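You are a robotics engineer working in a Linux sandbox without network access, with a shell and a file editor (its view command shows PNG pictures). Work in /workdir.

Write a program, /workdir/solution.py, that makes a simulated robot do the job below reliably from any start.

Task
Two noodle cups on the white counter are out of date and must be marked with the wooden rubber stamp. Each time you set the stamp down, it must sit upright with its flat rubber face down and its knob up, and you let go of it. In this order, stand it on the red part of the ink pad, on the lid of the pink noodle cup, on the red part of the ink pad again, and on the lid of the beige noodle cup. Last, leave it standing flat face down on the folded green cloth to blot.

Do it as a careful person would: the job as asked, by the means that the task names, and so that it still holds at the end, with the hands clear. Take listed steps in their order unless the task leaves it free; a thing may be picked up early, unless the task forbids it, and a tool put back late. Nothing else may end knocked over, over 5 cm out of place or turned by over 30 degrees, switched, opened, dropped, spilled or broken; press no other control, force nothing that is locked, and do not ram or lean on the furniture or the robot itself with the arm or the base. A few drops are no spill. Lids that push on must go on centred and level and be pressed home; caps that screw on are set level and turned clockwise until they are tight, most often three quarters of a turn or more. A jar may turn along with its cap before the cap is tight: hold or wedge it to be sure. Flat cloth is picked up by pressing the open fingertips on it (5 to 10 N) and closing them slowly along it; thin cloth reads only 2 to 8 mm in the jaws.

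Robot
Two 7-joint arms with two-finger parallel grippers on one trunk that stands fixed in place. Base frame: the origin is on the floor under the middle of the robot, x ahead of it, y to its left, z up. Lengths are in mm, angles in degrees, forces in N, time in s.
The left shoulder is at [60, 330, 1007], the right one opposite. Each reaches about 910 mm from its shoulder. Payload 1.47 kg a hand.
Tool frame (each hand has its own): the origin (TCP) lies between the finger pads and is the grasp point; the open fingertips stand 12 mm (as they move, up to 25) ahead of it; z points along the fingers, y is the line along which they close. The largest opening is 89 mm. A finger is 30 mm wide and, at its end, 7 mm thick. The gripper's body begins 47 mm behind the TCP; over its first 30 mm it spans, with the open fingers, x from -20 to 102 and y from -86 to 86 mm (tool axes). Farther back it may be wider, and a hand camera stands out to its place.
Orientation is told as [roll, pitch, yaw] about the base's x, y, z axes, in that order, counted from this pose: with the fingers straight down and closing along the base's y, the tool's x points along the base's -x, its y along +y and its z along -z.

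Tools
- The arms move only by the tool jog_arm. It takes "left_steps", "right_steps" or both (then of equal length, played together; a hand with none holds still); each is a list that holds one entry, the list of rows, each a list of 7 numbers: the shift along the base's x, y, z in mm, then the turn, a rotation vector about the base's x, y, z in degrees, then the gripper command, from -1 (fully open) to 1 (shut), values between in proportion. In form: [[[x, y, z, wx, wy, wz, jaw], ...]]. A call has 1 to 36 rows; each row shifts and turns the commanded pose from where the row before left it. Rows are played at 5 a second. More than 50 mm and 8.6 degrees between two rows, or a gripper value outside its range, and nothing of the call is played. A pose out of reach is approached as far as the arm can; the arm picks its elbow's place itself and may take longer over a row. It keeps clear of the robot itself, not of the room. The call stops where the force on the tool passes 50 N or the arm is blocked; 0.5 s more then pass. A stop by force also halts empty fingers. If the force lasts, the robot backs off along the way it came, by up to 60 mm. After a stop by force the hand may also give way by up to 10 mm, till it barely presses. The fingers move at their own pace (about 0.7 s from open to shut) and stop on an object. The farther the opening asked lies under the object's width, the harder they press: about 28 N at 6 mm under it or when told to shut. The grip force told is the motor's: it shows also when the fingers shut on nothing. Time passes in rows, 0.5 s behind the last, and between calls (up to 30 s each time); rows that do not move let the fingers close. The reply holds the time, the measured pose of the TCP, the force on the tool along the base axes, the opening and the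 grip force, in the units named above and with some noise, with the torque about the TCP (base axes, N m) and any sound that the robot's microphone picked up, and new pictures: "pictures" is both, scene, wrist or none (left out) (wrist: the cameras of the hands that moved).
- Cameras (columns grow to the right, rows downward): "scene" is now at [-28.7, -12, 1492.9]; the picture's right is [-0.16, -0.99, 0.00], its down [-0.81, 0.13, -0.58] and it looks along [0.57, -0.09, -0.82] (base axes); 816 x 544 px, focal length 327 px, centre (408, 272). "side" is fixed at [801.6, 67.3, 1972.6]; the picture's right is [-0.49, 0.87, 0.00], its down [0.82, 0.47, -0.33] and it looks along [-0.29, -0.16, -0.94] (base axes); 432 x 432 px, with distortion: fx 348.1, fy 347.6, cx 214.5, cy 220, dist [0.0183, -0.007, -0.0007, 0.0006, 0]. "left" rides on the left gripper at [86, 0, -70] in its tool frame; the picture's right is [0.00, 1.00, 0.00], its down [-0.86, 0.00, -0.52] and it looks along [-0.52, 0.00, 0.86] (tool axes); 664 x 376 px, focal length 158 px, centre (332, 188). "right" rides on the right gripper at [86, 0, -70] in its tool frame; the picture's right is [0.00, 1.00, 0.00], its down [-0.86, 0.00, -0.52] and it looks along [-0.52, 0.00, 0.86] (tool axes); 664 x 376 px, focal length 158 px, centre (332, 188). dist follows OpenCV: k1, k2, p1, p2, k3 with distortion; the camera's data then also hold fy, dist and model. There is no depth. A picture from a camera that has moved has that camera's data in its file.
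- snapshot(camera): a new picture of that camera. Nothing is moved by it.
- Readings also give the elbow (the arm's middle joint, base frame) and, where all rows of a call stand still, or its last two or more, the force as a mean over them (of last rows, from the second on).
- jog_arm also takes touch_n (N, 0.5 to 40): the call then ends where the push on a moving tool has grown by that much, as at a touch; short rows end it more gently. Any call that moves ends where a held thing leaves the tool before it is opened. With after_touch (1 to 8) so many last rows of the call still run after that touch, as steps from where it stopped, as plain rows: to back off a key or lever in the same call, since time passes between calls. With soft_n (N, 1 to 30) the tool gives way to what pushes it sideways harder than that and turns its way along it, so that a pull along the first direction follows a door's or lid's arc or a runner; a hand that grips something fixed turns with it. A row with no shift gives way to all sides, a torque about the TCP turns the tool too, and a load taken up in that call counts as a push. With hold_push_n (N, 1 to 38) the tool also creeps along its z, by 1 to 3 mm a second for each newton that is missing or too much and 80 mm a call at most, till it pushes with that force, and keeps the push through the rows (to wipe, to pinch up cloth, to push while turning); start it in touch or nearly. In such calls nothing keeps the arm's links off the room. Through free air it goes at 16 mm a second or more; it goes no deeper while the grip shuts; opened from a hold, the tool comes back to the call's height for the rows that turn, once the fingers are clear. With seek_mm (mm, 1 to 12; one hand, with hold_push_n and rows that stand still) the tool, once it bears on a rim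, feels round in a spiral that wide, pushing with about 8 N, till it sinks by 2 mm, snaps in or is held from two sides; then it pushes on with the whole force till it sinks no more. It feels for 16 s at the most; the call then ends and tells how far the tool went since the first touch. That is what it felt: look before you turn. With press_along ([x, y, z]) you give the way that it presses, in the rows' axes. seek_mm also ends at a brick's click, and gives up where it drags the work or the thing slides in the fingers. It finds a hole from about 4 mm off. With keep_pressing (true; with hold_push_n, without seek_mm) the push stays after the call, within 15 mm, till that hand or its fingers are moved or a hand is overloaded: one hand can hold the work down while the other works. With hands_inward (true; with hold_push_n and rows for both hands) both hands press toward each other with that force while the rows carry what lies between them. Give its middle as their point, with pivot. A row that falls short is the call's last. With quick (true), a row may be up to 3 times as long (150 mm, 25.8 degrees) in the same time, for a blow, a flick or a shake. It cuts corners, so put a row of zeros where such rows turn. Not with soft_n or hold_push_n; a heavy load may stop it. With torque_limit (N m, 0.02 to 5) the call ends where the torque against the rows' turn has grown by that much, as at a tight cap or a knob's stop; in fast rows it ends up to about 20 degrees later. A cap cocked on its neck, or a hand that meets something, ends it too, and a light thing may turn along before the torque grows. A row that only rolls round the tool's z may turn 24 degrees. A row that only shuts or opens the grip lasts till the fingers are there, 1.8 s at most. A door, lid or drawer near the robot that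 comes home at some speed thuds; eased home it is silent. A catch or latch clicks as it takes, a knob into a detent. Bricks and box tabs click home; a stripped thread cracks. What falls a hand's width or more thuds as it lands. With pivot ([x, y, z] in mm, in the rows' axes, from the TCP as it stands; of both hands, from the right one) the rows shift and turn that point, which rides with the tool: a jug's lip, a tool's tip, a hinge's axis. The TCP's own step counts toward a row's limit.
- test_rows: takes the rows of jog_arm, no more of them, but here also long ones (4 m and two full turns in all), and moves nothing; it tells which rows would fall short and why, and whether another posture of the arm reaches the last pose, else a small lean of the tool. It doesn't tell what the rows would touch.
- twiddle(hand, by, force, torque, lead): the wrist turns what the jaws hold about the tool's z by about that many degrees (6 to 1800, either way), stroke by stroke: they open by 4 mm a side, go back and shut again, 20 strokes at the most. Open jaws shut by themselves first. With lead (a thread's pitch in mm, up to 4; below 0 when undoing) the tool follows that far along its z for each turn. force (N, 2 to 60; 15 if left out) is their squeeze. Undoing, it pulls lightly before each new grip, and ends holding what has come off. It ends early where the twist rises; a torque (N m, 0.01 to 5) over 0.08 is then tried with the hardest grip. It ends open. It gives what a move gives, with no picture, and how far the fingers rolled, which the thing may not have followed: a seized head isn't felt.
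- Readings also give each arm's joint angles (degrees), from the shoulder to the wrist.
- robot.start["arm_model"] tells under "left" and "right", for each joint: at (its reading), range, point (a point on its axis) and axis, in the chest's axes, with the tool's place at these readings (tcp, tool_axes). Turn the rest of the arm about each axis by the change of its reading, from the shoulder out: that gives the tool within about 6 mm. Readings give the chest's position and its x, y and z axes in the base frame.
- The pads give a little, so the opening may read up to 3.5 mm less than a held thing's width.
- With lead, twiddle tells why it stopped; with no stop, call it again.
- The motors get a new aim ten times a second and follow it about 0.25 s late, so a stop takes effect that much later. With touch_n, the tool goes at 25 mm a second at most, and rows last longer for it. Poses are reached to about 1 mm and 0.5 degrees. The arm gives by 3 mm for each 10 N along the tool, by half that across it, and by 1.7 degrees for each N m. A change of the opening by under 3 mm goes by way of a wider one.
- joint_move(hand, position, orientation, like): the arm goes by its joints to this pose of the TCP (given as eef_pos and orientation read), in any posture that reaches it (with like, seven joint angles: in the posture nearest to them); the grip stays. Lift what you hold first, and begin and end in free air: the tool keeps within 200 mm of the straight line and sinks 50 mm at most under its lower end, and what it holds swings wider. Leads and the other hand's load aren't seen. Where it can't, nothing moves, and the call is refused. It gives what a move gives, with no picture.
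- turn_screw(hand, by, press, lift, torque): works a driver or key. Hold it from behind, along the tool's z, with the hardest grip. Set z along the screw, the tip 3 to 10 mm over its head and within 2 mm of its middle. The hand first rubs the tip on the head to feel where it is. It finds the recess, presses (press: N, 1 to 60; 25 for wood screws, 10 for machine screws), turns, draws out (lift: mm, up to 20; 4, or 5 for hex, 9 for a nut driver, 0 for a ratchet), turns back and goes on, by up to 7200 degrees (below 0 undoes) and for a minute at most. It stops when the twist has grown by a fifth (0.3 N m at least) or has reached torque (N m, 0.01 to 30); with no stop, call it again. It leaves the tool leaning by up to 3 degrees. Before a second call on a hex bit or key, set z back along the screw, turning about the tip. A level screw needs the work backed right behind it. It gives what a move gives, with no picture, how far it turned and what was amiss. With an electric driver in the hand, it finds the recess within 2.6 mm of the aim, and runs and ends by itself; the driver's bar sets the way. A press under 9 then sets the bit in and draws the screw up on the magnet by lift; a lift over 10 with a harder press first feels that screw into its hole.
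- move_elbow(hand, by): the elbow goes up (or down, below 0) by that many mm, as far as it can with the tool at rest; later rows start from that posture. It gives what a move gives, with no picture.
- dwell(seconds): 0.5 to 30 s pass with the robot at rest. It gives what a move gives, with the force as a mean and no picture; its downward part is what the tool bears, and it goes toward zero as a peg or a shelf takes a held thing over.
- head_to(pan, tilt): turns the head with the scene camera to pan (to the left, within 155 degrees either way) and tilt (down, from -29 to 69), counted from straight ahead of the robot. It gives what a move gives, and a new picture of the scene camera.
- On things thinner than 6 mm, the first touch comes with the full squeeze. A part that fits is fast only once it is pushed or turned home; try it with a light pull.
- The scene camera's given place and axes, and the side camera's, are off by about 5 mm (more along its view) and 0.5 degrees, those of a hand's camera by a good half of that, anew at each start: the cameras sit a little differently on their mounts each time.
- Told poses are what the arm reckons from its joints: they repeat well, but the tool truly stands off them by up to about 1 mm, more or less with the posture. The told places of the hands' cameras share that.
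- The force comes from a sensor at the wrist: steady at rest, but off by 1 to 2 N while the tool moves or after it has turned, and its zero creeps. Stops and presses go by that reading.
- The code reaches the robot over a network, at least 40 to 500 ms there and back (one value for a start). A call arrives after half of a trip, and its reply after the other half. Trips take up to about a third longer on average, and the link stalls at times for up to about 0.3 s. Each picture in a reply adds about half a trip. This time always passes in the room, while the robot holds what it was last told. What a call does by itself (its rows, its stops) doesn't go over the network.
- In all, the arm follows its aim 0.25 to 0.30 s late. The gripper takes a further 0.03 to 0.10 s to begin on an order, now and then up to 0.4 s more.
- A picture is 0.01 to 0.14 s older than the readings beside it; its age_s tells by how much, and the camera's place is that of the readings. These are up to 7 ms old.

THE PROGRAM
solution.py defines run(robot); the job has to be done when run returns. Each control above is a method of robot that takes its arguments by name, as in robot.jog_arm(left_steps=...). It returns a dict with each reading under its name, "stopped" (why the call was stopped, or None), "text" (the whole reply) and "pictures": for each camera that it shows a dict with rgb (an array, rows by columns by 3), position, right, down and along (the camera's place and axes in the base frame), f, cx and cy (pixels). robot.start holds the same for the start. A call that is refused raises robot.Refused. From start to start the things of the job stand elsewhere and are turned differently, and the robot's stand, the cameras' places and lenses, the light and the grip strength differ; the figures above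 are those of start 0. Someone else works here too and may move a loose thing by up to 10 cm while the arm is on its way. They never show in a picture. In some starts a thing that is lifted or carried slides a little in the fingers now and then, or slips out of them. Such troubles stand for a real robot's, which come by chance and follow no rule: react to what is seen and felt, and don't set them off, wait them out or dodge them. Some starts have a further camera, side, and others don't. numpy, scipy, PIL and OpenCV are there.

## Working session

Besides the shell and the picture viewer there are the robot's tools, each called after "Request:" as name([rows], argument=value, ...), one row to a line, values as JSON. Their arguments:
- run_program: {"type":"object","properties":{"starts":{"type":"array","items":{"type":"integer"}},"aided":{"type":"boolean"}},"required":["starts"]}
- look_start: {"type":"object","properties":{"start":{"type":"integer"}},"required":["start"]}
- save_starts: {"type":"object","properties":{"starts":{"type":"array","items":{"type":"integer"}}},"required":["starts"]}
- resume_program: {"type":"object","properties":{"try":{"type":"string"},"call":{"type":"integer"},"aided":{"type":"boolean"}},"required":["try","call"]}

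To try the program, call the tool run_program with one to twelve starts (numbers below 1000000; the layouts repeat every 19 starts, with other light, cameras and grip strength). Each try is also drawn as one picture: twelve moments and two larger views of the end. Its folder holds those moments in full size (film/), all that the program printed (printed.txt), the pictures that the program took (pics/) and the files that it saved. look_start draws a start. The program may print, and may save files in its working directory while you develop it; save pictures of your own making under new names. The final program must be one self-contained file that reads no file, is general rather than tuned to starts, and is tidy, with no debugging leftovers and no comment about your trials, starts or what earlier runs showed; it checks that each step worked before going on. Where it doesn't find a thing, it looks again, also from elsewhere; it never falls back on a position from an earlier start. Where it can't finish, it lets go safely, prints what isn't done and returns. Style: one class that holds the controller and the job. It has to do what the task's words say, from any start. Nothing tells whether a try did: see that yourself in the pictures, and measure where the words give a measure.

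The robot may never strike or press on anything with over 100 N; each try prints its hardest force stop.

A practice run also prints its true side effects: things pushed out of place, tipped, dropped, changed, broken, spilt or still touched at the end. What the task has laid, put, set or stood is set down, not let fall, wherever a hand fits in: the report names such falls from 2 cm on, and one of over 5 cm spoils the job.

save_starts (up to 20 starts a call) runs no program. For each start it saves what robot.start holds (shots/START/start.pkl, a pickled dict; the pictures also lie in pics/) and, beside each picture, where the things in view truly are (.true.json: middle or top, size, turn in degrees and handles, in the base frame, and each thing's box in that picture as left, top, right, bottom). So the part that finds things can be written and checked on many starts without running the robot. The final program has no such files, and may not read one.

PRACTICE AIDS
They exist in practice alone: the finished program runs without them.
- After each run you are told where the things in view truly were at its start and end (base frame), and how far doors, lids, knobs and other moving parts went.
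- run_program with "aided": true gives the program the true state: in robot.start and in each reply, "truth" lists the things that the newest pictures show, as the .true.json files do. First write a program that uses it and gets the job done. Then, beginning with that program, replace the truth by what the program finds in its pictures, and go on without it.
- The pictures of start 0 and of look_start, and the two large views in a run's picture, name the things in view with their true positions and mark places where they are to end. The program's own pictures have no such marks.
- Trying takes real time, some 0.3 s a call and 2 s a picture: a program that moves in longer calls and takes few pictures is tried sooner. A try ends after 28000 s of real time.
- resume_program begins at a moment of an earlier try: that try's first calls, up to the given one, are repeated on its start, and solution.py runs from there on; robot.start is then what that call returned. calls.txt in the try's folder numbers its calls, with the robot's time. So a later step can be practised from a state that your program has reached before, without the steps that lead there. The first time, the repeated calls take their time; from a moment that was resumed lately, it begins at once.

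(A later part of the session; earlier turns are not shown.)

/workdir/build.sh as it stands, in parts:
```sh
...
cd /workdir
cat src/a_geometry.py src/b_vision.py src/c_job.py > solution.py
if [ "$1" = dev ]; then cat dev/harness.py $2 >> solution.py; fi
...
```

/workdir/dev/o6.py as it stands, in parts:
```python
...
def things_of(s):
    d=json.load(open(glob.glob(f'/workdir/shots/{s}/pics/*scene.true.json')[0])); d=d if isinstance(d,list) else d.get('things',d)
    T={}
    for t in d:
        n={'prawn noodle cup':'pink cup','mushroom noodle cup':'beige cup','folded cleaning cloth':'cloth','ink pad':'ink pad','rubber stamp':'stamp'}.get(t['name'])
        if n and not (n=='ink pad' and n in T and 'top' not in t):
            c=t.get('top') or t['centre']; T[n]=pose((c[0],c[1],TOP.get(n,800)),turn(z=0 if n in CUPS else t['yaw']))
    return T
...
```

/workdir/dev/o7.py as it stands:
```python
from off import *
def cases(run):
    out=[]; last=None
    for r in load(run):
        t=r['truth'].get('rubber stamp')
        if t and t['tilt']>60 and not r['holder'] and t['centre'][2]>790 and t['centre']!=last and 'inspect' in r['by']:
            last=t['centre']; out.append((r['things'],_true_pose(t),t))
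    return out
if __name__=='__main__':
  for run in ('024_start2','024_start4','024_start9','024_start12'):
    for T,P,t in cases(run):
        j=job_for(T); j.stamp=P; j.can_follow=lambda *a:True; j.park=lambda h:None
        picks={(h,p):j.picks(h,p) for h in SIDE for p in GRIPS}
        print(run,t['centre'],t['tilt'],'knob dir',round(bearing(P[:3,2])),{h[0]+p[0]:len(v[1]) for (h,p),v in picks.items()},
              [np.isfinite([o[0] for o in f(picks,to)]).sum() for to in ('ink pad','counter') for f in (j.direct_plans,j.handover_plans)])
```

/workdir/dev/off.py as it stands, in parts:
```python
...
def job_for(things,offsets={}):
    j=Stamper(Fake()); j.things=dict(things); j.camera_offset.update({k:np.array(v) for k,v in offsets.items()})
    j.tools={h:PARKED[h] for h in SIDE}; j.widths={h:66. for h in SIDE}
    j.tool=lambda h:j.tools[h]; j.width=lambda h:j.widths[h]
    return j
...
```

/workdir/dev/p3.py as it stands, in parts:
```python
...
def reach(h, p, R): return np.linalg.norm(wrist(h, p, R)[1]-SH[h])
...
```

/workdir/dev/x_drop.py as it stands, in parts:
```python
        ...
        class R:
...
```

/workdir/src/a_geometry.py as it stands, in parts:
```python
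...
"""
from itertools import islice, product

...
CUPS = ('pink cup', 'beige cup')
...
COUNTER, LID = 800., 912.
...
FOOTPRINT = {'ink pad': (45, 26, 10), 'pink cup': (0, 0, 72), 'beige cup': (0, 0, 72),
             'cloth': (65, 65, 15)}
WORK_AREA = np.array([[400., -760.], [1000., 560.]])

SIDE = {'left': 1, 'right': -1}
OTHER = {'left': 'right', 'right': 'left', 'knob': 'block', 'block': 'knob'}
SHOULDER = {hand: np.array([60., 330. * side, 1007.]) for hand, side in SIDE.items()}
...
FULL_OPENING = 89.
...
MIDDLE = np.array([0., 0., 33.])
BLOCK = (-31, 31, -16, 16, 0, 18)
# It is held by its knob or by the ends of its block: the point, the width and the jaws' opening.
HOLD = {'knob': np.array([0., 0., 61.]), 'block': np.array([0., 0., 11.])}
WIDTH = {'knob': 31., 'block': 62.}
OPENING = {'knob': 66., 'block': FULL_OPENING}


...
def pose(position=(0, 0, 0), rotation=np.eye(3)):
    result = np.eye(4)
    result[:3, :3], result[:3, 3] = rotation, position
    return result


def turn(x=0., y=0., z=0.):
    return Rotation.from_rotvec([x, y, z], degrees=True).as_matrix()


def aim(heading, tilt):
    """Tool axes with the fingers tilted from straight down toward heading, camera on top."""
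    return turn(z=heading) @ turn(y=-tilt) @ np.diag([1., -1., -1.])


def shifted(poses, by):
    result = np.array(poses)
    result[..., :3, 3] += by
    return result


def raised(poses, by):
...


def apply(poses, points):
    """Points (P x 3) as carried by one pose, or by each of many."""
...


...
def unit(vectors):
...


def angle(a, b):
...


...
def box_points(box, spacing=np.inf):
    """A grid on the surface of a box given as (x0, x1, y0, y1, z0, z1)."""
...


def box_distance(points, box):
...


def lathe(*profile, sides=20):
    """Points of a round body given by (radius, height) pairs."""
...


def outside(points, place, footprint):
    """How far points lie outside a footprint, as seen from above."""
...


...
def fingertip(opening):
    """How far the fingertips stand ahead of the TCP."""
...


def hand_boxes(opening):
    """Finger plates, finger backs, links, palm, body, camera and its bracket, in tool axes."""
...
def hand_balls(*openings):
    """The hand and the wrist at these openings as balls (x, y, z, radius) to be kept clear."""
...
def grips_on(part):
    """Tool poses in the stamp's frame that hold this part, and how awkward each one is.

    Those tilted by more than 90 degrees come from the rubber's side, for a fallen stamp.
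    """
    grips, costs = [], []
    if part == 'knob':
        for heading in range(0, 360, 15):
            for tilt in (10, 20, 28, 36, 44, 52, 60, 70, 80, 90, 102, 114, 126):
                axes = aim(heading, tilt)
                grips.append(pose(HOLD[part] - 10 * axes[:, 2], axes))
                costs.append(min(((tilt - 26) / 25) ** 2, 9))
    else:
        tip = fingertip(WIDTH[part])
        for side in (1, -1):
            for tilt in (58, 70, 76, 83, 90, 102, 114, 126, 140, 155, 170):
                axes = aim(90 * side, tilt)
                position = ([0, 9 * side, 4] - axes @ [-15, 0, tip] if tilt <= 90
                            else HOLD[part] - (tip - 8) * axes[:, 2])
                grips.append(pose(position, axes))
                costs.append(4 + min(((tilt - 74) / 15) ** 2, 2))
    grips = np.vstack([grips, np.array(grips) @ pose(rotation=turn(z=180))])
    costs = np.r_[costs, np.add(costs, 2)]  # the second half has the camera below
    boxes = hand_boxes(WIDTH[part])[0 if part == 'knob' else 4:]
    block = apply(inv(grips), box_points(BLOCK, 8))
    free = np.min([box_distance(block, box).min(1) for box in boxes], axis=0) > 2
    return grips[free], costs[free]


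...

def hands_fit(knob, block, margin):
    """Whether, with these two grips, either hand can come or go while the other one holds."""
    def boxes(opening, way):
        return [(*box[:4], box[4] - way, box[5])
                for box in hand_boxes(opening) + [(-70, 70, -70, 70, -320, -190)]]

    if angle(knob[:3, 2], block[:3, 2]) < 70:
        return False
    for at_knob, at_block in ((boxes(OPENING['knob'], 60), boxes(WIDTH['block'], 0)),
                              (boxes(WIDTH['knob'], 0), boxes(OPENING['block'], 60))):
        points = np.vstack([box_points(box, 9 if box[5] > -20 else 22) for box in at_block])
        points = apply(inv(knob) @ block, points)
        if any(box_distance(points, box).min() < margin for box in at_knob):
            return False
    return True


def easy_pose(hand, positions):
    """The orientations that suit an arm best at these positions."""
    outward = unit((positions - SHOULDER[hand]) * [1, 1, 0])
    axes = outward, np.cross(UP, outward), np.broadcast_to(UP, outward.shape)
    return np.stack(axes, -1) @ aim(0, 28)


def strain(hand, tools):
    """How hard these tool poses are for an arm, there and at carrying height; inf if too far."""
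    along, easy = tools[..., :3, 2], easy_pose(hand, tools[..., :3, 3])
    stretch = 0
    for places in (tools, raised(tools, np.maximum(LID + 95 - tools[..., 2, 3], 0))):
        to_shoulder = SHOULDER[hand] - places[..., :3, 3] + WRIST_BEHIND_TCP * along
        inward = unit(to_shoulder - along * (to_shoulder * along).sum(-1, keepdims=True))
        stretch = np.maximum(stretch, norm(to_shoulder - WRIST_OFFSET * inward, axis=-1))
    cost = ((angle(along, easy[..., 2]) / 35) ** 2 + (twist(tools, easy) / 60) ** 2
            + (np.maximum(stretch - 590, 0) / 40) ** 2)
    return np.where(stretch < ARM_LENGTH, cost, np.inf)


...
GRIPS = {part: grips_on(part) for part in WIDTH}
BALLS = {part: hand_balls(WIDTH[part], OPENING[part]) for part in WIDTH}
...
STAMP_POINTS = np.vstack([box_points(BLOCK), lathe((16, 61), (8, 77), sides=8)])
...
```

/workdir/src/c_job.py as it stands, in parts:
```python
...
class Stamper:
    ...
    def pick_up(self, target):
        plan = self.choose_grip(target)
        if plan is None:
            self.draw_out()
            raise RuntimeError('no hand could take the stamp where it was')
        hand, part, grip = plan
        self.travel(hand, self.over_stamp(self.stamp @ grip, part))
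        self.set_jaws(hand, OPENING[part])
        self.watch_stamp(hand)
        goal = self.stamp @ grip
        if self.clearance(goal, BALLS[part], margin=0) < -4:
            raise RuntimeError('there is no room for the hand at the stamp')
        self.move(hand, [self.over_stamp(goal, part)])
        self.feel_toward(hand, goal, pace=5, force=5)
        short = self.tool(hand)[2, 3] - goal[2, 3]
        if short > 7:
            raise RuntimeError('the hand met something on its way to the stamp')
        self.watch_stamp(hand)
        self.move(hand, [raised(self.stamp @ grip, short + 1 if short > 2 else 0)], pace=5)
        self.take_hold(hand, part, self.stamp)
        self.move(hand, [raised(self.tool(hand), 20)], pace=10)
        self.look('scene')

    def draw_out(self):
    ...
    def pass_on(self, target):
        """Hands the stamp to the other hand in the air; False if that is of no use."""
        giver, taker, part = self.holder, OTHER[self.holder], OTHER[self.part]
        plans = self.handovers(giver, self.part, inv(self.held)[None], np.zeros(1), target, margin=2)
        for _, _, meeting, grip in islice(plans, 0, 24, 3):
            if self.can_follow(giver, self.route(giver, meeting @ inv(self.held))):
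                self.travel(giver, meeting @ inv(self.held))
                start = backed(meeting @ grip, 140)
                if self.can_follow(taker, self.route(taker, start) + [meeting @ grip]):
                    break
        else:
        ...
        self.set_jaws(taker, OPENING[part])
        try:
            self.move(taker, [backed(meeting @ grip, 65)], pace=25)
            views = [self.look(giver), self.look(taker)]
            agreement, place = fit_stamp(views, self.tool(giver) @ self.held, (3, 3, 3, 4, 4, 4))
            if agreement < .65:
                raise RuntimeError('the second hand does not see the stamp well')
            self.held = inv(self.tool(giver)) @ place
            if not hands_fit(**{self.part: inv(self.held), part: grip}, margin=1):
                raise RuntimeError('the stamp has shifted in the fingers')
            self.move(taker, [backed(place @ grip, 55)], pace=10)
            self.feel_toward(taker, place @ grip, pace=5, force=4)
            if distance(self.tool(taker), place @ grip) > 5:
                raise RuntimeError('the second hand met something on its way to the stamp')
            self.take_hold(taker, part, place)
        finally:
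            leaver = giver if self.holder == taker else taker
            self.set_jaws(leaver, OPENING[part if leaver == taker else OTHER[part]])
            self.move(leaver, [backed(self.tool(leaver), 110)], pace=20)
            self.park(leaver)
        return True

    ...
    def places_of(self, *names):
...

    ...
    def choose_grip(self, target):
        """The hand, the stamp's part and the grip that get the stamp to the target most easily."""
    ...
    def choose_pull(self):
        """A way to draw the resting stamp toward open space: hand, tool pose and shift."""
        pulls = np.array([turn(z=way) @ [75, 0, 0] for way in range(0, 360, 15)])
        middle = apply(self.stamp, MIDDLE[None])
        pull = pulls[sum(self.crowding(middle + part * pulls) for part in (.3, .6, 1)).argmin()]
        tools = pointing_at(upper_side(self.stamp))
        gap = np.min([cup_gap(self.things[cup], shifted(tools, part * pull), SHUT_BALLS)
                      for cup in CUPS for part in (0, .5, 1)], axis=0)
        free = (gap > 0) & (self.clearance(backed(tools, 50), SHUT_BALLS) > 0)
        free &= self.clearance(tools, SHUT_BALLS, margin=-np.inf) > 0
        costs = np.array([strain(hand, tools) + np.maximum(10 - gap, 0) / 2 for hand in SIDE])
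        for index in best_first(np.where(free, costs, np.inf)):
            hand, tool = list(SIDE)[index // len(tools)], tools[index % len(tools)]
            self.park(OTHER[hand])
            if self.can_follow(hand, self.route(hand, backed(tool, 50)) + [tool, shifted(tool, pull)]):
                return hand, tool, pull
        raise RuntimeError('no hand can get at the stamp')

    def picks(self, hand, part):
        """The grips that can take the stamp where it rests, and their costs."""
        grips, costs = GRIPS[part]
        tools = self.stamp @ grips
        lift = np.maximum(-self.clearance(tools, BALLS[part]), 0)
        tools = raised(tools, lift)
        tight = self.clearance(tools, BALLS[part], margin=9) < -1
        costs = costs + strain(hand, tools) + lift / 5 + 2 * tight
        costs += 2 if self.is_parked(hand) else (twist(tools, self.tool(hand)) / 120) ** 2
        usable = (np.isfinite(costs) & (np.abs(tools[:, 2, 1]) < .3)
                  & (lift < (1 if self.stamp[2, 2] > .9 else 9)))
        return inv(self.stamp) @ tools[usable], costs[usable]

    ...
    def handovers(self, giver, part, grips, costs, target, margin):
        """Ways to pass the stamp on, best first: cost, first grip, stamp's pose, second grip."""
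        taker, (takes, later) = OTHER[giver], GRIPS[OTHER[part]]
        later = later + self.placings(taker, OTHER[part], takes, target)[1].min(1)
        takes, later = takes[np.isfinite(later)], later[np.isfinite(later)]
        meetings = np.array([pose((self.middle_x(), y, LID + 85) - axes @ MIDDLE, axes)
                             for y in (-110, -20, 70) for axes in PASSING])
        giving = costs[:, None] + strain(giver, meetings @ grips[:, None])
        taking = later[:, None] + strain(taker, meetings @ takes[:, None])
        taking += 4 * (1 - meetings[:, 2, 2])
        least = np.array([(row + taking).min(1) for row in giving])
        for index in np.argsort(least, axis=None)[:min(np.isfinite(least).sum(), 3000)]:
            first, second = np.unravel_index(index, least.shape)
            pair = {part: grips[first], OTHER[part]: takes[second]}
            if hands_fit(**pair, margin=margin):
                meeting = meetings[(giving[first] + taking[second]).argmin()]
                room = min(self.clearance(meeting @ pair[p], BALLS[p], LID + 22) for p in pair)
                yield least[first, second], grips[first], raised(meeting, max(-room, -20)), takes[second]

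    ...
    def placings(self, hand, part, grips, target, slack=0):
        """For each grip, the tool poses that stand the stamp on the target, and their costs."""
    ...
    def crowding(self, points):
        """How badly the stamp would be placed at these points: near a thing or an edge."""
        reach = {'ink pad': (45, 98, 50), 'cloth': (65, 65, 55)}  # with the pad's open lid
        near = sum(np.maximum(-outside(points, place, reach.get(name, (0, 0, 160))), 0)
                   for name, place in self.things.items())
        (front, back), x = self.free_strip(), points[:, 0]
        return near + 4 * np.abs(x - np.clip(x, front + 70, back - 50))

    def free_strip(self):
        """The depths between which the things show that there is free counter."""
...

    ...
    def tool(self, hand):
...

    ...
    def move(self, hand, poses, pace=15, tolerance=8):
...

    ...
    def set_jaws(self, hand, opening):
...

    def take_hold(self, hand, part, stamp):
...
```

```bash
cd /workdir/dev; echo "true_pose=_true_pose" >> off.py; sed -i 's/_true_pose(t)/true_pose(t)/' o7.py; python3 o7.py; grep -h "test:" ../runs/024_start4/out.txt | cut -c1-220 | head -8
```

```text
024_start2 [844.0, -22.0, 822.0] 108 knob dir 33 {'lk': 0, 'lb': 0, 'rk': 0, 'rb': 0} [np.int64(0), np.int64(0), np.int64(0), np.int64(0)]
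024_start2 [852.0, -1.0, 822.0] 108 knob dir 33 {'lk': 0, 'lb': 0, 'rk': 0, 'rb': 0} [np.int64(0), np.int64(0), np.int64(0), np.int64(0)]
024_start2 [862.0, 7.0, 822.0] 108 knob dir 33 {'lk': 0, 'lb': 0, 'rk': 0, 'rb': 0} [np.int64(0), np.int64(0), np.int64(0), np.int64(0)]
024_start4 [741.0, -217.0, 816.0] 89 knob dir -10 {'lk': 0, 'lb': 0, 'rk': 4, 'rb': 0} [np.int64(0), np.int64(0), np.int64(0), np.int64(0)]
024_start4 [732.0, -199.0, 816.0] 89 knob dir 0 {'lk': 0, 'lb': 0, 'rk': 5, 'rb': 0} [np.int64(0), np.int64(0), np.int64(0), np.int64(0)]
024_start4 [784.0, -250.0, 816.0] 89 knob dir 0 {'lk': 0, 'lb': 0, 'rk': 2, 'rb': 0} [np.int64(0), np.int64(0), np.int64(0), np.int64(0)]
024_start4 [784.0, -322.0, 816.0] 89 knob dir 0 {'lk': 0, 'lb': 0, 'rk': 1, 'rb': 0} [np.int64(0), np.int64(0), np.int64(0), np.int64(0)]
024_start4 [784.0, -248.0, 816.0] 89 knob dir 0 {'lk': 0, 'lb': 0, 'rk': 2, 'rb': 0} [np.int64(0), np.int64(0), np.int64(0), np.int64(0)]
024_start9 [716.0, -361.0, 822.0] 108 knob dir -87 {'lk': 0, 'lb': 0, 'rk': 0, 'rb': 0} [np.int64(0), np.int64(0), np.int64(0), np.int64(0)]
024_start12 [777.0, -187.0, 816.0] 89 knob dir -10 {'lk': 0, 'lb': 0, 'rk': 4, 'rb': 4} [np.int64(0), np.int64(12), np.int64(0), np.int64(12)]
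024_start12 [689.0, 25.0, 816.0] 89 knob dir -68 {'lk': 0, 'lb': 0, 'rk': 0, 'rb': 0} [np.int64(0), np.int64(0), np.int64(0), np.int64(0)]
024_start12 [712.0, -37.0, 816.0] 89 knob dir -58 {'lk': 1, 'lb': 0, 'rk': 0, 'rb': 0} [np.int64(0), np.int64(0), np.int64(0), np.int64(0)]
024_start12 [643.0, -41.0, 816.0] 89 knob dir -37 {'lk': 2, 'lb': 0, 'rk': 6, 'rb': 0} [np.int64(0), np.int64(0), np.int64(0), np.int64(0)]
```

```bash
cd /workdir/dev; cat > o8.py <<'EOF'
# Monte-Carlo: can the planner take a fallen stamp?
from off import *
from o6 import things_of
import time, sys
def sample(rng):
    while True:
        s=rng.integers(19); T=things_of(s); T.pop('stamp')
        cup=T[CUPS[rng.integers(2)]][:2,3]; pad=T['ink pad'][:2,3]
        p=cup+unit(pad-cup)*rng.uniform(60,170)+rng.normal(0,80,2)
        end=rng.random()<.25; R=turn(z=rng.uniform(0,360))@(turn(y=110) if end else turn(x=90))
        z=COUNTER-((STAMP_POINTS-MIDDLE)@R.T)[:,2].min(); P=pose(np.r_[p,z]-R@MIDDLE,R)
        pts=np.vstack([box_points(BLOCK,8),lathe((16,61),(8,77),(8,35))]); touch=False
        for c in CUPS:
            while (norm(apply(P,pts)[:,:2]-T[c][:2,3],axis=1)-47-.17*(apply(P,pts)[:,2]-800)).min()<0 or norm(apply(P,MIDDLE[None])[0,:2]-T[c][:2,3])<47:
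                P=shifted(P,np.r_[2*unit(apply(P,MIDDLE[None])[0,:2]-T[c][:2,3]),0]); touch=True
        w=apply(P,pts)
        if outside(w,T['ink pad'],(55,36,0)).min()<=0 or outside(w,T['cloth'],(80,80,0)).min()<=0 or not 510<w[:,0].mean()<870: continue
        return s,T,P,end,touch
def offline(T,P):
    j=job_for(T); j.stamp=P; j.can_follow=lambda *a:True; j.park=lambda h:None; return j
if __name__=='__main__':
    rng=np.random.default_rng(0); res=[]; c=time.process_time()
    for i in range(int(sys.argv[1])):
        s,T,P,end,touch=sample(rng); j=offline(T,P)
        anypick=sum(len(j.picks(h,p)[1]) for h in SIDE for p in GRIPS)>0
        plan=j.choose_grip('ink pad') if anypick else None
        pull=False
        if plan is None:
            try: j.choose_pull(); pull=True
            except RuntimeError: pass
        res.append((end,touch,anypick,plan is not None,pull))
    res=np.array(res)
    for e in (0,1):
        for t in (0,1):
            m=(res[:,0]==e)&(res[:,1]==t); print('end' if e else 'flat','touch' if t else 'free',m.sum(),'pick/plan/pull',res[m,2:].sum(0))
    print(res[:,2:].mean(0),'cpu',(time.process_time()-c)/len(res))
EOF
time python3 o8.py 120
```

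```text
flat free 61 pick/plan/pull [44 41 18]
flat touch 31 pick/plan/pull [14 14 15]
end free 18 pick/plan/pull [13  6 12]
end touch 10 pick/plan/pull [0 0 9]
[0.59 0.51 0.45] cpu 0.8082094186500001
real	1m37.743s
user	1m28.559s
sys	0m9.234s
```

```bash
cd /workdir && cp -r src my/src_024 && python3 - <<'EOF'
def rep(a,b):
    global s
    assert s.count(a)==1,(s.count(a),a)
    s=s.replace(a,b)
p='src/a_geometry.py'; s=open(p).read()
rep("""# It is held by its knob or by the ends of its block: the point, the width and the jaws' opening.
HOLD = {'knob': np.array([0., 0., 61.]), 'block': np.array([0., 0., 11.])}
WIDTH = {'knob': 31., 'block': 62.}
OPENING = {'knob': 66., 'block': FULL_OPENING}
""","""# It is held by its knob, or by the ends or the sides of its block: a point midway between the
# jaws, the width and the jaws' opening.
HOLD = {'knob': np.array([0., 0., 61.]), 'ends': np.array([0., 0., 11.]),
        'sides': np.array([0., 0., 9.])}
WIDTH = {'knob': 31., 'ends': 62., 'sides': 32.}
OPENING = {'knob': 66., 'ends': FULL_OPENING, 'sides': 52.}
NEXT_PART = {'knob': 'ends', 'ends': 'knob', 'sides': 'knob'}  # for the hand that takes over
""")
rep("OTHER = {'left': 'right', 'right': 'left', 'knob': 'block', 'block': 'knob'}","OTHER = {'left': 'right', 'right': 'left'}")
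a=s.index("    grips, costs = [], []\n    if part == 'knob':"); b=s.index("    grips = np.vstack([grips, np.array(grips) @ pose(rotation=turn(z=180))])")
s=s[:a]+"""    grips, costs, tip = [], [], fingertip(WIDTH[part])
    if part == 'knob':
        for heading, tilt in product(range(0, 360, 15),
                                     (10, 20, 28, 36, 44, 52, 60, 70, 80, 90, 102, 114, 126)):
            axes = aim(heading, tilt)
            grips.append(pose(HOLD[part] - 10 * axes[:, 2], axes))
            costs.append(min(((tilt - 26) / 25) ** 2, 9))
    elif part == 'ends':
        for side, tilt in product((1, -1), (45, 58, 70, 76, 83, 90, 102, 114, 126, 140, 155, 170)):
            axes = aim(90 * side, tilt)
            position = ([0, 9 * side, 4] - axes @ [-15, 0, tip] if tilt <= 90
                        else HOLD[part] - (tip - 8) * axes[:, 2])
            grips.append(pose(position, axes))
            costs.append(4 + min(((tilt - 74) / 15) ** 2, 2))
    else:
        for side, tilt in product((1, -1), range(70, 171, 12)):
            axes = aim(90 - 90 * side, tilt)
            grips.append(pose(HOLD[part] - [20 * side, 0, 0] - (tip - 9) * axes[:, 2], axes))
            costs.append(7)
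"""+s[b:]
a=s.index("def hands_fit("); b=s.index("def easy_pose(")
s=s[:a]+'''def hands_fit(grips, margin):
    """Whether, with these two grips (by part), either hand can come or go while the other holds."""
    def boxes(opening, way):
        return [(*box[:4], box[4] - way, box[5])
                for box in hand_boxes(opening) + [(-70, 70, -70, 70, -320, -190)]]

    for (moving, first), (holding, second) in permutations(grips.items()):
        if angle(first[:3, 2], second[:3, 2]) < 70:
            return False
        points = np.vstack([box_points(box, 9 if box[5] > -20 else 22)
                            for box in boxes(WIDTH[holding], 0)])
        points = apply(inv(first) @ second, points)
        if any(box_distance(points, box).min() < margin for box in boxes(OPENING[moving], 60)):
            return False
    return True


'''+s[b:]
rep("from itertools import islice, product","from itertools import islice, permutations, product")
rep("""def strain(hand, tools):
    \"\"\"How hard these tool poses are for an arm, there and at carrying height; inf if too far.\"\"\"""",
"""def strain(hand, tools, height=LID + 95):
    \"\"\"How hard these tool poses are for an arm, there and lifted to the height; inf if too far.\"\"\"""")
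rep("np.maximum(LID + 95 - tools","np.maximum(height - tools")
open(p,'w').write(s)
p='src/c_job.py'; s=open(p).read()
rep("self.holder, OTHER[self.holder], OTHER[self.part]","self.holder, OTHER[self.holder], NEXT_PART[self.part]")
rep("hands_fit(**{self.part: inv(self.held), part: grip}, margin=1)","hands_fit({self.part: inv(self.held), part: grip}, margin=1)")
rep("""            leaver = giver if self.holder == taker else taker
            self.set_jaws(leaver, OPENING[part if leaver == taker else OTHER[part]])
""","""            leaver, left = (giver, given) if self.holder == taker else (taker, part)
            self.set_jaws(leaver, OPENING[left])
""")
rep("""        giver, taker, part = self.holder, OTHER[self.holder], NEXT_PART[self.part]
        plans = self.handovers(giver, self.part, inv""","""        giver, given = self.holder, self.part
        taker, part = OTHER[giver], NEXT_PART[given]
        plans = self.handovers(giver, given, inv""")
rep("hands_fit({self.part: inv","hands_fit({given: inv")
rep("""        taker, (takes, later) = OTHER[giver], GRIPS[OTHER[part]]
        later = later + self.placings(taker, OTHER[part], takes, target)[1].min(1)
""","""        taker, next_part = OTHER[giver], NEXT_PART[part]
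        takes, later = GRIPS[next_part]
        placing = self.placings(taker, next_part, takes, target)[1].min(1)
        if target == 'counter' and next_part != 'knob':  # it can be handed back by the knob
            placing = np.minimum(placing, 30)
        later = later + placing
""")
rep("pair = {part: grips[first], OTHER[part]: takes[second]}","pair = {part: grips[first], next_part: takes[second]}")
rep("hands_fit(**pair, margin=margin)","hands_fit(pair, margin)")
rep("""        costs = costs + strain(hand, tools) + lift / 5 + 2 * tight
""","""        upright = self.stamp[2, 2] > .9
        costs = costs + strain(hand, tools, LID + (95 if upright else 50)) + lift / 5 + 2 * tight
""")
rep("""        usable = (np.isfinite(costs) & (np.abs(tools[:, 2, 1]) < .3)
                  & (lift < (1 if self.stamp[2, 2] > .9 else 9)))
""","""        usable = np.isfinite(costs) & (np.abs(tools[:, 2, 1]) < .55) & (lift < (1 if upright else 9))
""")
open(p,'w').write(s)
EOF
grep -n "block" src/c_job.py; cd dev; time python3 o8.py 120
```

```text
105:        """Draws a fallen stamp into the open, with the shut fingertips on its block."""
504:            # Before the long way to the cloth, the block is best left square to the arm.
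flat free 61 pick/plan/pull [46 46 13]
flat touch 31 pick/plan/pull [14 14 15]
end free 18 pick/plan/pull [16 16  2]
end touch 10 pick/plan/pull [0 0 9]
[0.63 0.63 0.33] cpu 1.0849468024833333
real	2m14.072s
user	1m59.596s
sys	0m11.497s
```

```bash
cd /workdir/dev; cat > o9.py <<'EOF'
from o8 import *
import off
rng=np.random.default_rng(0); S=[sample(rng) for i in range(200)]
def cover(draw=False):
    im=np.full((620,620,3),255,np.uint8); ok=[]
    for s,T,P,end,touch in S:
        j=offline(T,P); k=sum(len(j.picks(h,p)[1]) for h in SIDE for p in GRIPS)>0; ok.append(k)
        m=apply(P,MIDDLE[None])[0]; cup=min((T[c][:3,3] for c in CUPS),key=lambda c:norm((c-m)[:2]))
        px=lambda p:(int(310-(p[1]-cup[1])*1.5),int(310-(p[0]-cup[0])*1.5))
        col=(0,170,0) if k else (255,0,0) if end else (0,0,255)
        a,b,c,d=apply(P,np.array([[0,0,9],[0,0,61],[-31,0,9],[31,0,9.]]))
        if not k or draw=='all': cv2.line(im,px(a),px(b),col); cv2.line(im,px(c),px(d),col,2); cv2.circle(im,px(b),6,col)
    for r in (47,66): cv2.circle(im,(310,310),int(r*1.5),(0,0,0))
    if draw: cv2.imwrite('/workdir/my/cov.png',im)
    return np.mean(ok)
if __name__=='__main__':
    print('base',cover(True))
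    keep=dict(off.BALLS); off.BALLS['knob']=hand_balls(31,48); print('open48',cover())
    off.BALLS['ends']=hand_balls(62,78); print('+ends78',cover())
    for c in CUPS: off.FOOTPRINT[c]=(0,0,65)
    print('+r65',cover())
    off.ARM_LENGTH=900; print('+reach',cover())
EOF
python3 o9.py
```

```text
base 0.655
open48 0.66
+ends78 0.66
+r65 0.675
+reach 0.85
```

View /workdir/my/cov.png

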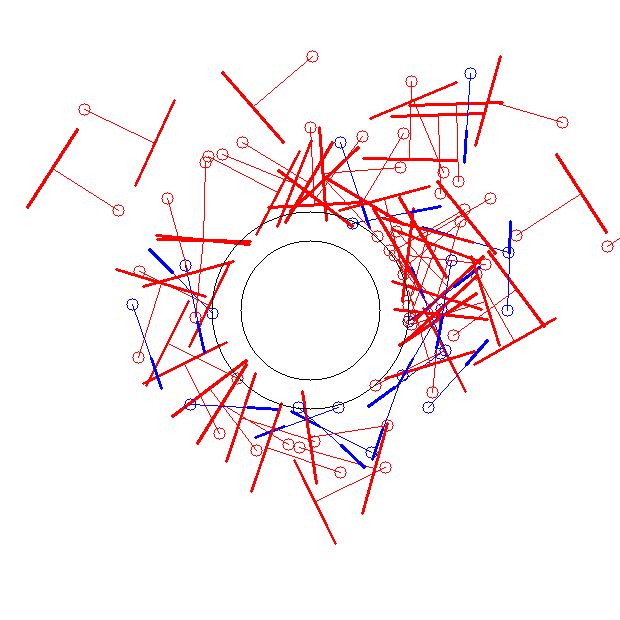

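```bash
cd /workdir && python3 - <<'EOF'
def rep(a,b):
    global s
    assert s.count(a)==1,(s.count(a),a)
    s=s.replace(a,b)
p='src/c_job.py'; s=open(p).read()
rep("""        pulls = np.array([turn(z=way) @ [75, 0, 0] for way in range(0, 360, 15)])
        middle = apply(self.stamp, MIDDLE[None])
        pull = pulls[sum(self.crowding(middle + part * pulls) for part in (.3, .6, 1)).argmin()]
""","""        pulls = np.array([turn(z=way) @ [length, 0, 0]
                          for way in range(0, 360, 15) for length in (40, 75)])
        swept = apply(self.stamp, STAMP_POINTS) + np.multiply.outer((.3, .6, 1), pulls)[:, :, None]
        into_pad = np.maximum(-outside(swept, self.things['ink pad'], OPEN_PAD).min(-1), 0)
        pull = pulls[(self.crowding(swept.mean(2)) + 6 * into_pad).sum(0).argmin()]
""")
rep("""        reach = {'ink pad': (45, 98, 50), 'cloth': (65, 65, 55)}  # with the pad's open lid
        near = sum(np.maximum(-outside(points, place, reach.get(name, (0, 0, 160))), 0)
                   for name, place in self.things.items())
        (front, back), x = self.free_strip(), points[:, 0]
""","""        footprints = {**FOOTPRINT, 'ink pad': OPEN_PAD}
        near = sum(np.maximum((88 if name in CUPS else 40) - outside(points, place, footprints[name]), 0)
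                   for name, place in self.things.items())
        (front, back), x = self.free_strip(), points[..., 0]
""")
rep("""        self.take_hold(hand, part, self.stamp)
        self.move(hand, [raised(self.tool(hand), 20)], pace=10)
""","""        self.take_hold(hand, part, self.stamp)
        lifted = raised(self.tool(hand), 20)
        self.move(hand, [lifted, shifted(lifted, self.way_from_rims())], pace=10)
""")
rep("""    def picks(self, hand, part):
""","""    def way_from_rims(self):
        \"\"\"The shift that takes the held stamp out from under the overhanging rim of a cup.\"\"\"
        points, shift = apply(self.tool(self.holder) @ self.held, STAMP_POINTS), np.zeros(3)
        for cup in self.places_of(*CUPS).values() if points[:, 2].min() < LID - 20 else ():
            nearest = min((points - cup[:3, 3]) * [1, 1, 0], key=norm)
            shift += unit(nearest) * max(82 - norm(nearest), 0)
        return shift

    def picks(self, hand, part):
""")
open(p,'w').write(s)
p='src/a_geometry.py'; s=open(p).read()
rep("WORK_AREA =","OPEN_PAD = (20, 73, 35)  # with its lid, on whichever side that lies\nWORK_AREA =")
open(p,'w').write(s)
EOF
./build.sh dev dev/x_drop.py; cd dev; python3 o8.py 12
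```

```text
1460 solution.py
flat free 3 pick/plan/pull [2 2 1]
flat touch 7 pick/plan/pull [4 4 3]
end free 0 pick/plan/pull [0 0 0]
end touch 2 pick/plan/pull [0 0 1]
[0.5  0.5  0.42] cpu 0.5959218554166666
```

Request:
run_program(starts=[2,4,12,7], aided=true)

```text
start 2: the program ran to its end; ended at 636 s after 407 calls; force stops 0; side effects: stamp tipped; price card was pushed out of place; picture: runs/025_start2/film.png
truly, at the start (base frame, mm): rubber stamp middle [642.0, 79.0, 839.0], turned -16.0 degrees; ink pad top [752.0, -146.0, 814.0], turned 67.0 degrees; prawn noodle cup middle [768.0, 44.0, 856.0], turned 87.0 degrees; mushroom noodle cup middle [660.0, -358.0, 856.0], turned 110.0 degrees; folded cleaning cloth middle [708.0, 318.0, 810.0], turned -162.0 degrees
truly, at the end (base frame, mm): rubber stamp middle [770.0, -244.0, 822.0], turned -72.0 degrees; ink pad top [750.0, -140.0, 814.0], turned 66.0 degrees; prawn noodle cup middle [760.0, 103.0, 856.0], turned 89.0 degrees; mushroom noodle cup middle [660.0, -360.0, 856.0], turned 110.0 degrees; folded cleaning cloth middle [708.0, 318.0, 810.0], turned -162.0 degrees
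truly, parts that move: biscuit price key slides from 0 (shut) to 2 (open) mm: -0 at the start, -0 to -0 on the way, -0 at the end; shop scale tare button slides from 0 (shut) to 2 (open) mm: -0 at the start, -0 to -0 on the way, -0 at the end; rusk price key slides from 0 (shut) to 2 (open) mm: -0 at the start, -0 to -0 on the way, -0 at the end; sweets price key slides from 0 (shut) to 2 (open) mm: -0 at the start, -0 to -0 on the way, -0 at the end; print key slides from 0 (shut) to 2 (open) mm: -0 at the start, -0 to -0 on the way, -0 at the end; left counter drawer slides from 0 (shut) to 380 (open) mm: 0 at the start, 0 to 0 on the way, 0 at the end; printer lid turns from 0 (shut) to 105 (open) degrees: -0 at the start, -0 to -0 on the way, -0 at the end; right counter drawer slides from 0 (shut) to 380 (open) mm: 0 at the start, 0 to 0 on the way, 0 at the end
DROP 1 near [612. -58. 903.] call 29
FOUND [593.0, -33.0, 839.0] tilt 0 err [2. 1. 0.] axis err 0 est tilt 0
DROP 2 near [ 776.  -84. 1000.] call 103
FOUND [806.0, -40.0, 816.0] tilt 89 err [-0.  0.  0.] axis err 1 est tilt 90
>ink pad: no hand could take the stamp where it was.
FOUND [733.0, -20.0, 816.0] tilt 89 err [-0.  2.  0.] axis err 1 est tilt 90
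DROP 3 near [ 717. -297. 1000.] call 203
FOUND [832.0, -398.0, 816.0] tilt 89 err [0. 2. 0.] axis err 0 est tilt 90
>beige cup: no hand could take the stamp where it was.
FOUND [757.0, -420.0, 816.0] tilt 89 err [0. 1. 0.] axis err 0 est tilt 90
>beige cup: no hand could take the stamp where it was.
FOUND [754.0, -498.0, 816.0] tilt 89 err [1. 2. 0.] axis err 1 est tilt 90
>beige cup: the stamp met nothing to stand on.
>beige cup: the stamp met nothing to stand on.
>beige cup: the stamp met nothing to stand on.
>beige cup: the stamp met nothing to stand on.
>beige cup: the stamp met nothing to stand on.
>beige cup: the stamp met nothing to stand on.
>beige cup: the stamp met nothing to stand on.
>beige cup: the stamp met nothing to stand on.
>beige cup: the stamp met nothing to stand on.
While clearing up: the stamp met nothing to stand on.
While clearing up: there is no room for the hand.
Stopped: the stamp could not be stood on the beige cup. Not done: standing the stamp on the beige cup, then th

start 4: the program ran to its end; ended at 174 s after 192 calls; force stops 0; side effects: stamp tipped; picture: runs/025_start4/film.png
truly, at the start (base frame, mm): rubber stamp middle [653.0, 25.0, 839.0], turned 80.0 degrees; ink pad top [659.0, -209.0, 814.0], turned 91.0 degrees; prawn noodle cup middle [760.0, -33.0, 856.0], turned 93.0 degrees; mushroom noodle cup middle [649.0, -354.0, 856.0], turned 82.0 degrees; folded cleaning cloth middle [690.0, 185.0, 810.0], turned -110.0 degrees
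truly, at the end (base frame, mm): rubber stamp middle [831.0, 159.0, 816.0], turned 166.0 degrees; ink pad top [659.0, -209.0, 814.0], turned 91.0 degrees; prawn noodle cup middle [762.0, -70.0, 856.0], turned 98.0 degrees; mushroom noodle cup middle [649.0, -354.0, 856.0], turned 82.0 degrees; folded cleaning cloth middle [690.0, 185.0, 810.0], turned -110.0 degrees
truly, parts that move: biscuit price key slides from 0 (shut) to 2 (open) mm: -0 at the start, -0 to -0 on the way, -0 at the end; shop scale tare button slides from 0 (shut) to 2 (open) mm: -0 at the start, -0 to -0 on the way, -0 at the end; rusk price key slides from 0 (shut) to 2 (open) mm: -0 at the start, -0 to -0 on the way, -0 at the end; sweets price key slides from 0 (shut) to 2 (open) mm: -0 at the start, -0 to -0 on the way, -0 at the end; print key slides from 0 (shut) to 2 (open) mm: -0 at the start, -0 to -0 on the way, -0 at the end; left counter drawer slides from 0 (shut) to 380 (open) mm: 0 at the start, 0 to 0 on the way, 0 at the end; printer lid turns from 0 (shut) to 105 (open) degrees: -0 at the start, -0 to -0 on the way, -0 at the end
DROP 1 near [ 657. -209.  902.] call 31
DROP 2 near [ 757.  -30. 1007.] call 55
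>pink cup: the right hand did not reach its aim.
>pink cup: the right hand did not reach its aim.
>pink cup: the stamp does not sit well.
>pink cup: the stamp does not sit well.
>pink cup: the stamp does not sit well.
>pink cup: the stamp does not sit well.
>pink cup: the stamp does not sit well.
>pink cup: the right hand did not reach its aim.
>pink cup: the stamp does not sit well.
>pink cup: the stamp does not sit well.
>pink cup: the stamp does not sit well.
>pink cup: the right hand did not reach its aim.
Stopped: the stamp could not be stood on the pink cup. Not done: standing the stamp on the pink cup, then the

start 12: the program ran to its end; ended at 584 s after 390 calls; force stops 0; side effects: stamp tipped; stamp was dropped, not set down; rubber stamp was let fall 10 cm into its place; picture: runs/025_start12/film.png
truly, at the start (base frame, mm): rubber stamp middle [514.0, -87.0, 839.0], turned -26.0 degrees; ink pad top [713.0, -78.0, 814.0], turned 68.0 degrees; prawn noodle cup middle [662.0, 111.0, 856.0], turned 7.0 degrees; mushroom noodle cup middle [564.0, -252.0, 856.0], turned 110.0 degrees; folded cleaning cloth middle [564.0, 323.0, 810.0], turned -68.0 degrees
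truly, at the end (base frame, mm): rubber stamp middle [653.0, -24.0, 823.0], turned 94.0 degrees; ink pad top [713.0, -75.0, 814.0], turned 70.0 degrees; prawn noodle cup middle [662.0, 111.0, 856.0], turned 7.0 degrees; mushroom noodle cup middle [602.0, -293.0, 856.0], turned 108.0 degrees; folded cleaning cloth middle [564.0, 323.0, 810.0], turned -68.0 degrees; scan key middle [665.0, 560.0, 829.0], slid to -0.0 (shut 0.0, open 2.0); price checker middle [680.0, 560.0, 814.0], turned -90.0 degrees
truly, parts that move: scan key slides from 0 (shut) to 2 (open) mm: -0 at the start, -0 to -0 on the way, -0 at the end; left counter drawer slides from 0 (shut) to 380 (open) mm: 0 at the start, 0 to 0 on the way, 0 at the end; sweets price key slides from 0 (shut) to 2 (open) mm: -0 at the start, -0 to -0 on the way, -0 at the end; rusk price key slides from 0 (shut) to 2 (open) mm: -0 at the start, -0 to -0 on the way, -0 at the end; print key slides from 0 (shut) to 2 (open) mm: -0 at the start, -0 to -0 on the way, -0 at the end; biscuit price key slides from 0 (shut) to 2 (open) mm: -0 at the start, -0 to -0 on the way, -0 at the end; shop scale tare button slides from 0 (shut) to 2 (open) mm: -0 at the start, -0 to -0 on the way, -0 at the end; printer lid turns from 0 (shut) to 105 (open) degrees: -0 at the start, -0 to -0 on the way, -0 at the end
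DROP 1 near [710. -80. 909.] call 31
>ink pad: the stamp does not sit well.
>ink pad: the stamp does not sit well.
DROP 2 near [ 659.  110. 1006.] call 81
>pink cup: the stamp does not sit well.
DROP 3 near [699. -50. 961.] call 119
MISSED [687.0, -129.0, 828.0] 123 194
DROP 4 near [ 648. -200.  999.] call 273
FOUND [775.0, -144.0, 816.0] tilt 89 err [-0. -1.  0.] axis err 1 est tilt 90
>cloth: no hand could take the stamp where it was.
FOUND [723.0, -196.0, 816.0] tilt 89 err [ 1. -1.  0.] axis err 2 est tilt 90
>cloth: the second hand does not see the stamp well.
>cloth: the pink cup is not where it was.
>cloth: the pink cup is not where it was.
>cloth: the pink cup is not where it was.
>cloth: the pink cup is not where it was.
>cloth: the pink cup is not where it was.
>cloth: the pink cup is not where it was.
>cloth: the pink cup is not where it was.
>cloth: the pink cup is not where it was.
>cloth: the pink cup is not where it was.
While clearing up: the pink cup is not where it was.
Stopped: the stamp could not be stood on the cloth. Not done: standing the stamp on the cloth, then the ink pa

start 7: the program ran to its end; ended at 509 s after 408 calls; force stops 0; side effects: none; picture: runs/025_start7/film.png
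truly, at the start (base frame, mm): rubber stamp middle [671.0, 10.0, 839.0], turned -109.0 degrees; ink pad top [631.0, -221.0, 814.0], turned 114.0 degrees; prawn noodle cup middle [780.0, 70.0, 856.0], turned -90.0 degrees; mushroom noodle cup middle [736.0, -470.0, 856.0], turned 175.0 degrees; folded cleaning cloth middle [607.0, 326.0, 810.0], turned -16.0 degrees; ink pad middle [598.0, -236.0, 808.0], turned 114.0 degrees
truly, at the end (base frame, mm): rubber stamp middle [609.0, 329.0, 859.0], turned 137.0 degrees; ink pad top [630.0, -222.0, 814.0], turned 115.0 degrees; prawn noodle cup middle [780.0, 70.0, 856.0], turned -90.0 degrees; mushroom noodle cup middle [736.0, -470.0, 856.0], turned 175.0 degrees; folded cleaning cloth middle [607.0, 326.0, 810.0], turned -16.0 degrees
truly, parts that move: biscuit price key slides from 0 (shut) to 2 (open) mm: -0 at the start, -0 to -0 on the way, -0 at the end; rusk price key slides from 0 (shut) to 2 (open) mm: -0 at the start, -0 to -0 on the way, -0 at the end; sweets price key slides from 0 (shut) to 2 (open) mm: -0 at the start, -0 to -0 on the way, -0 at the end; print key slides from 0 (shut) to 2 (open) mm: -0 at the start, -0 to -0 on the way, -0 at the end; shop scale tare button slides from 0 (shut) to 2 (open) mm: -0 at the start, -0 to -0 on the way, -0 at the end; left counter drawer slides from 0 (shut) to 380 (open) mm: 0 at the start, 0 to 0 on the way, 0 at the end; printer lid turns from 0 (shut) to 105 (open) degrees: -0 at the start, -0 to -0 on the way, -0 at the end; spray bottle trigger turns from 0 (shut) to 20 (open) degrees: -0 at the start, -0 to -0 on the way, -0 at the end
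DROP 1 near [ 764.  -48. 1000.] call 54
FOUND [661.0, -131.0, 816.0] tilt 89 err [0. 0. 0.] axis err 3 est tilt 90
DROP 2 near [ 727. -131.  918.] call 120
FOUND [746.0, -120.0, 839.0] tilt 0 err [-0. -0.  0.] axis err 0 est tilt 0
DROP 3 near [ 761. -434. 1001.] call 173
>beige cup: the right hand did not reach its aim.
DROP 4 near [ 685. -190.  901.] call 204
FOUND [744.0, -213.0, 816.0] tilt 89 err [-1. -0.  0.] axis err 0 est tilt 90
Both cups are stamped and the stamp stands on the cloth.
```

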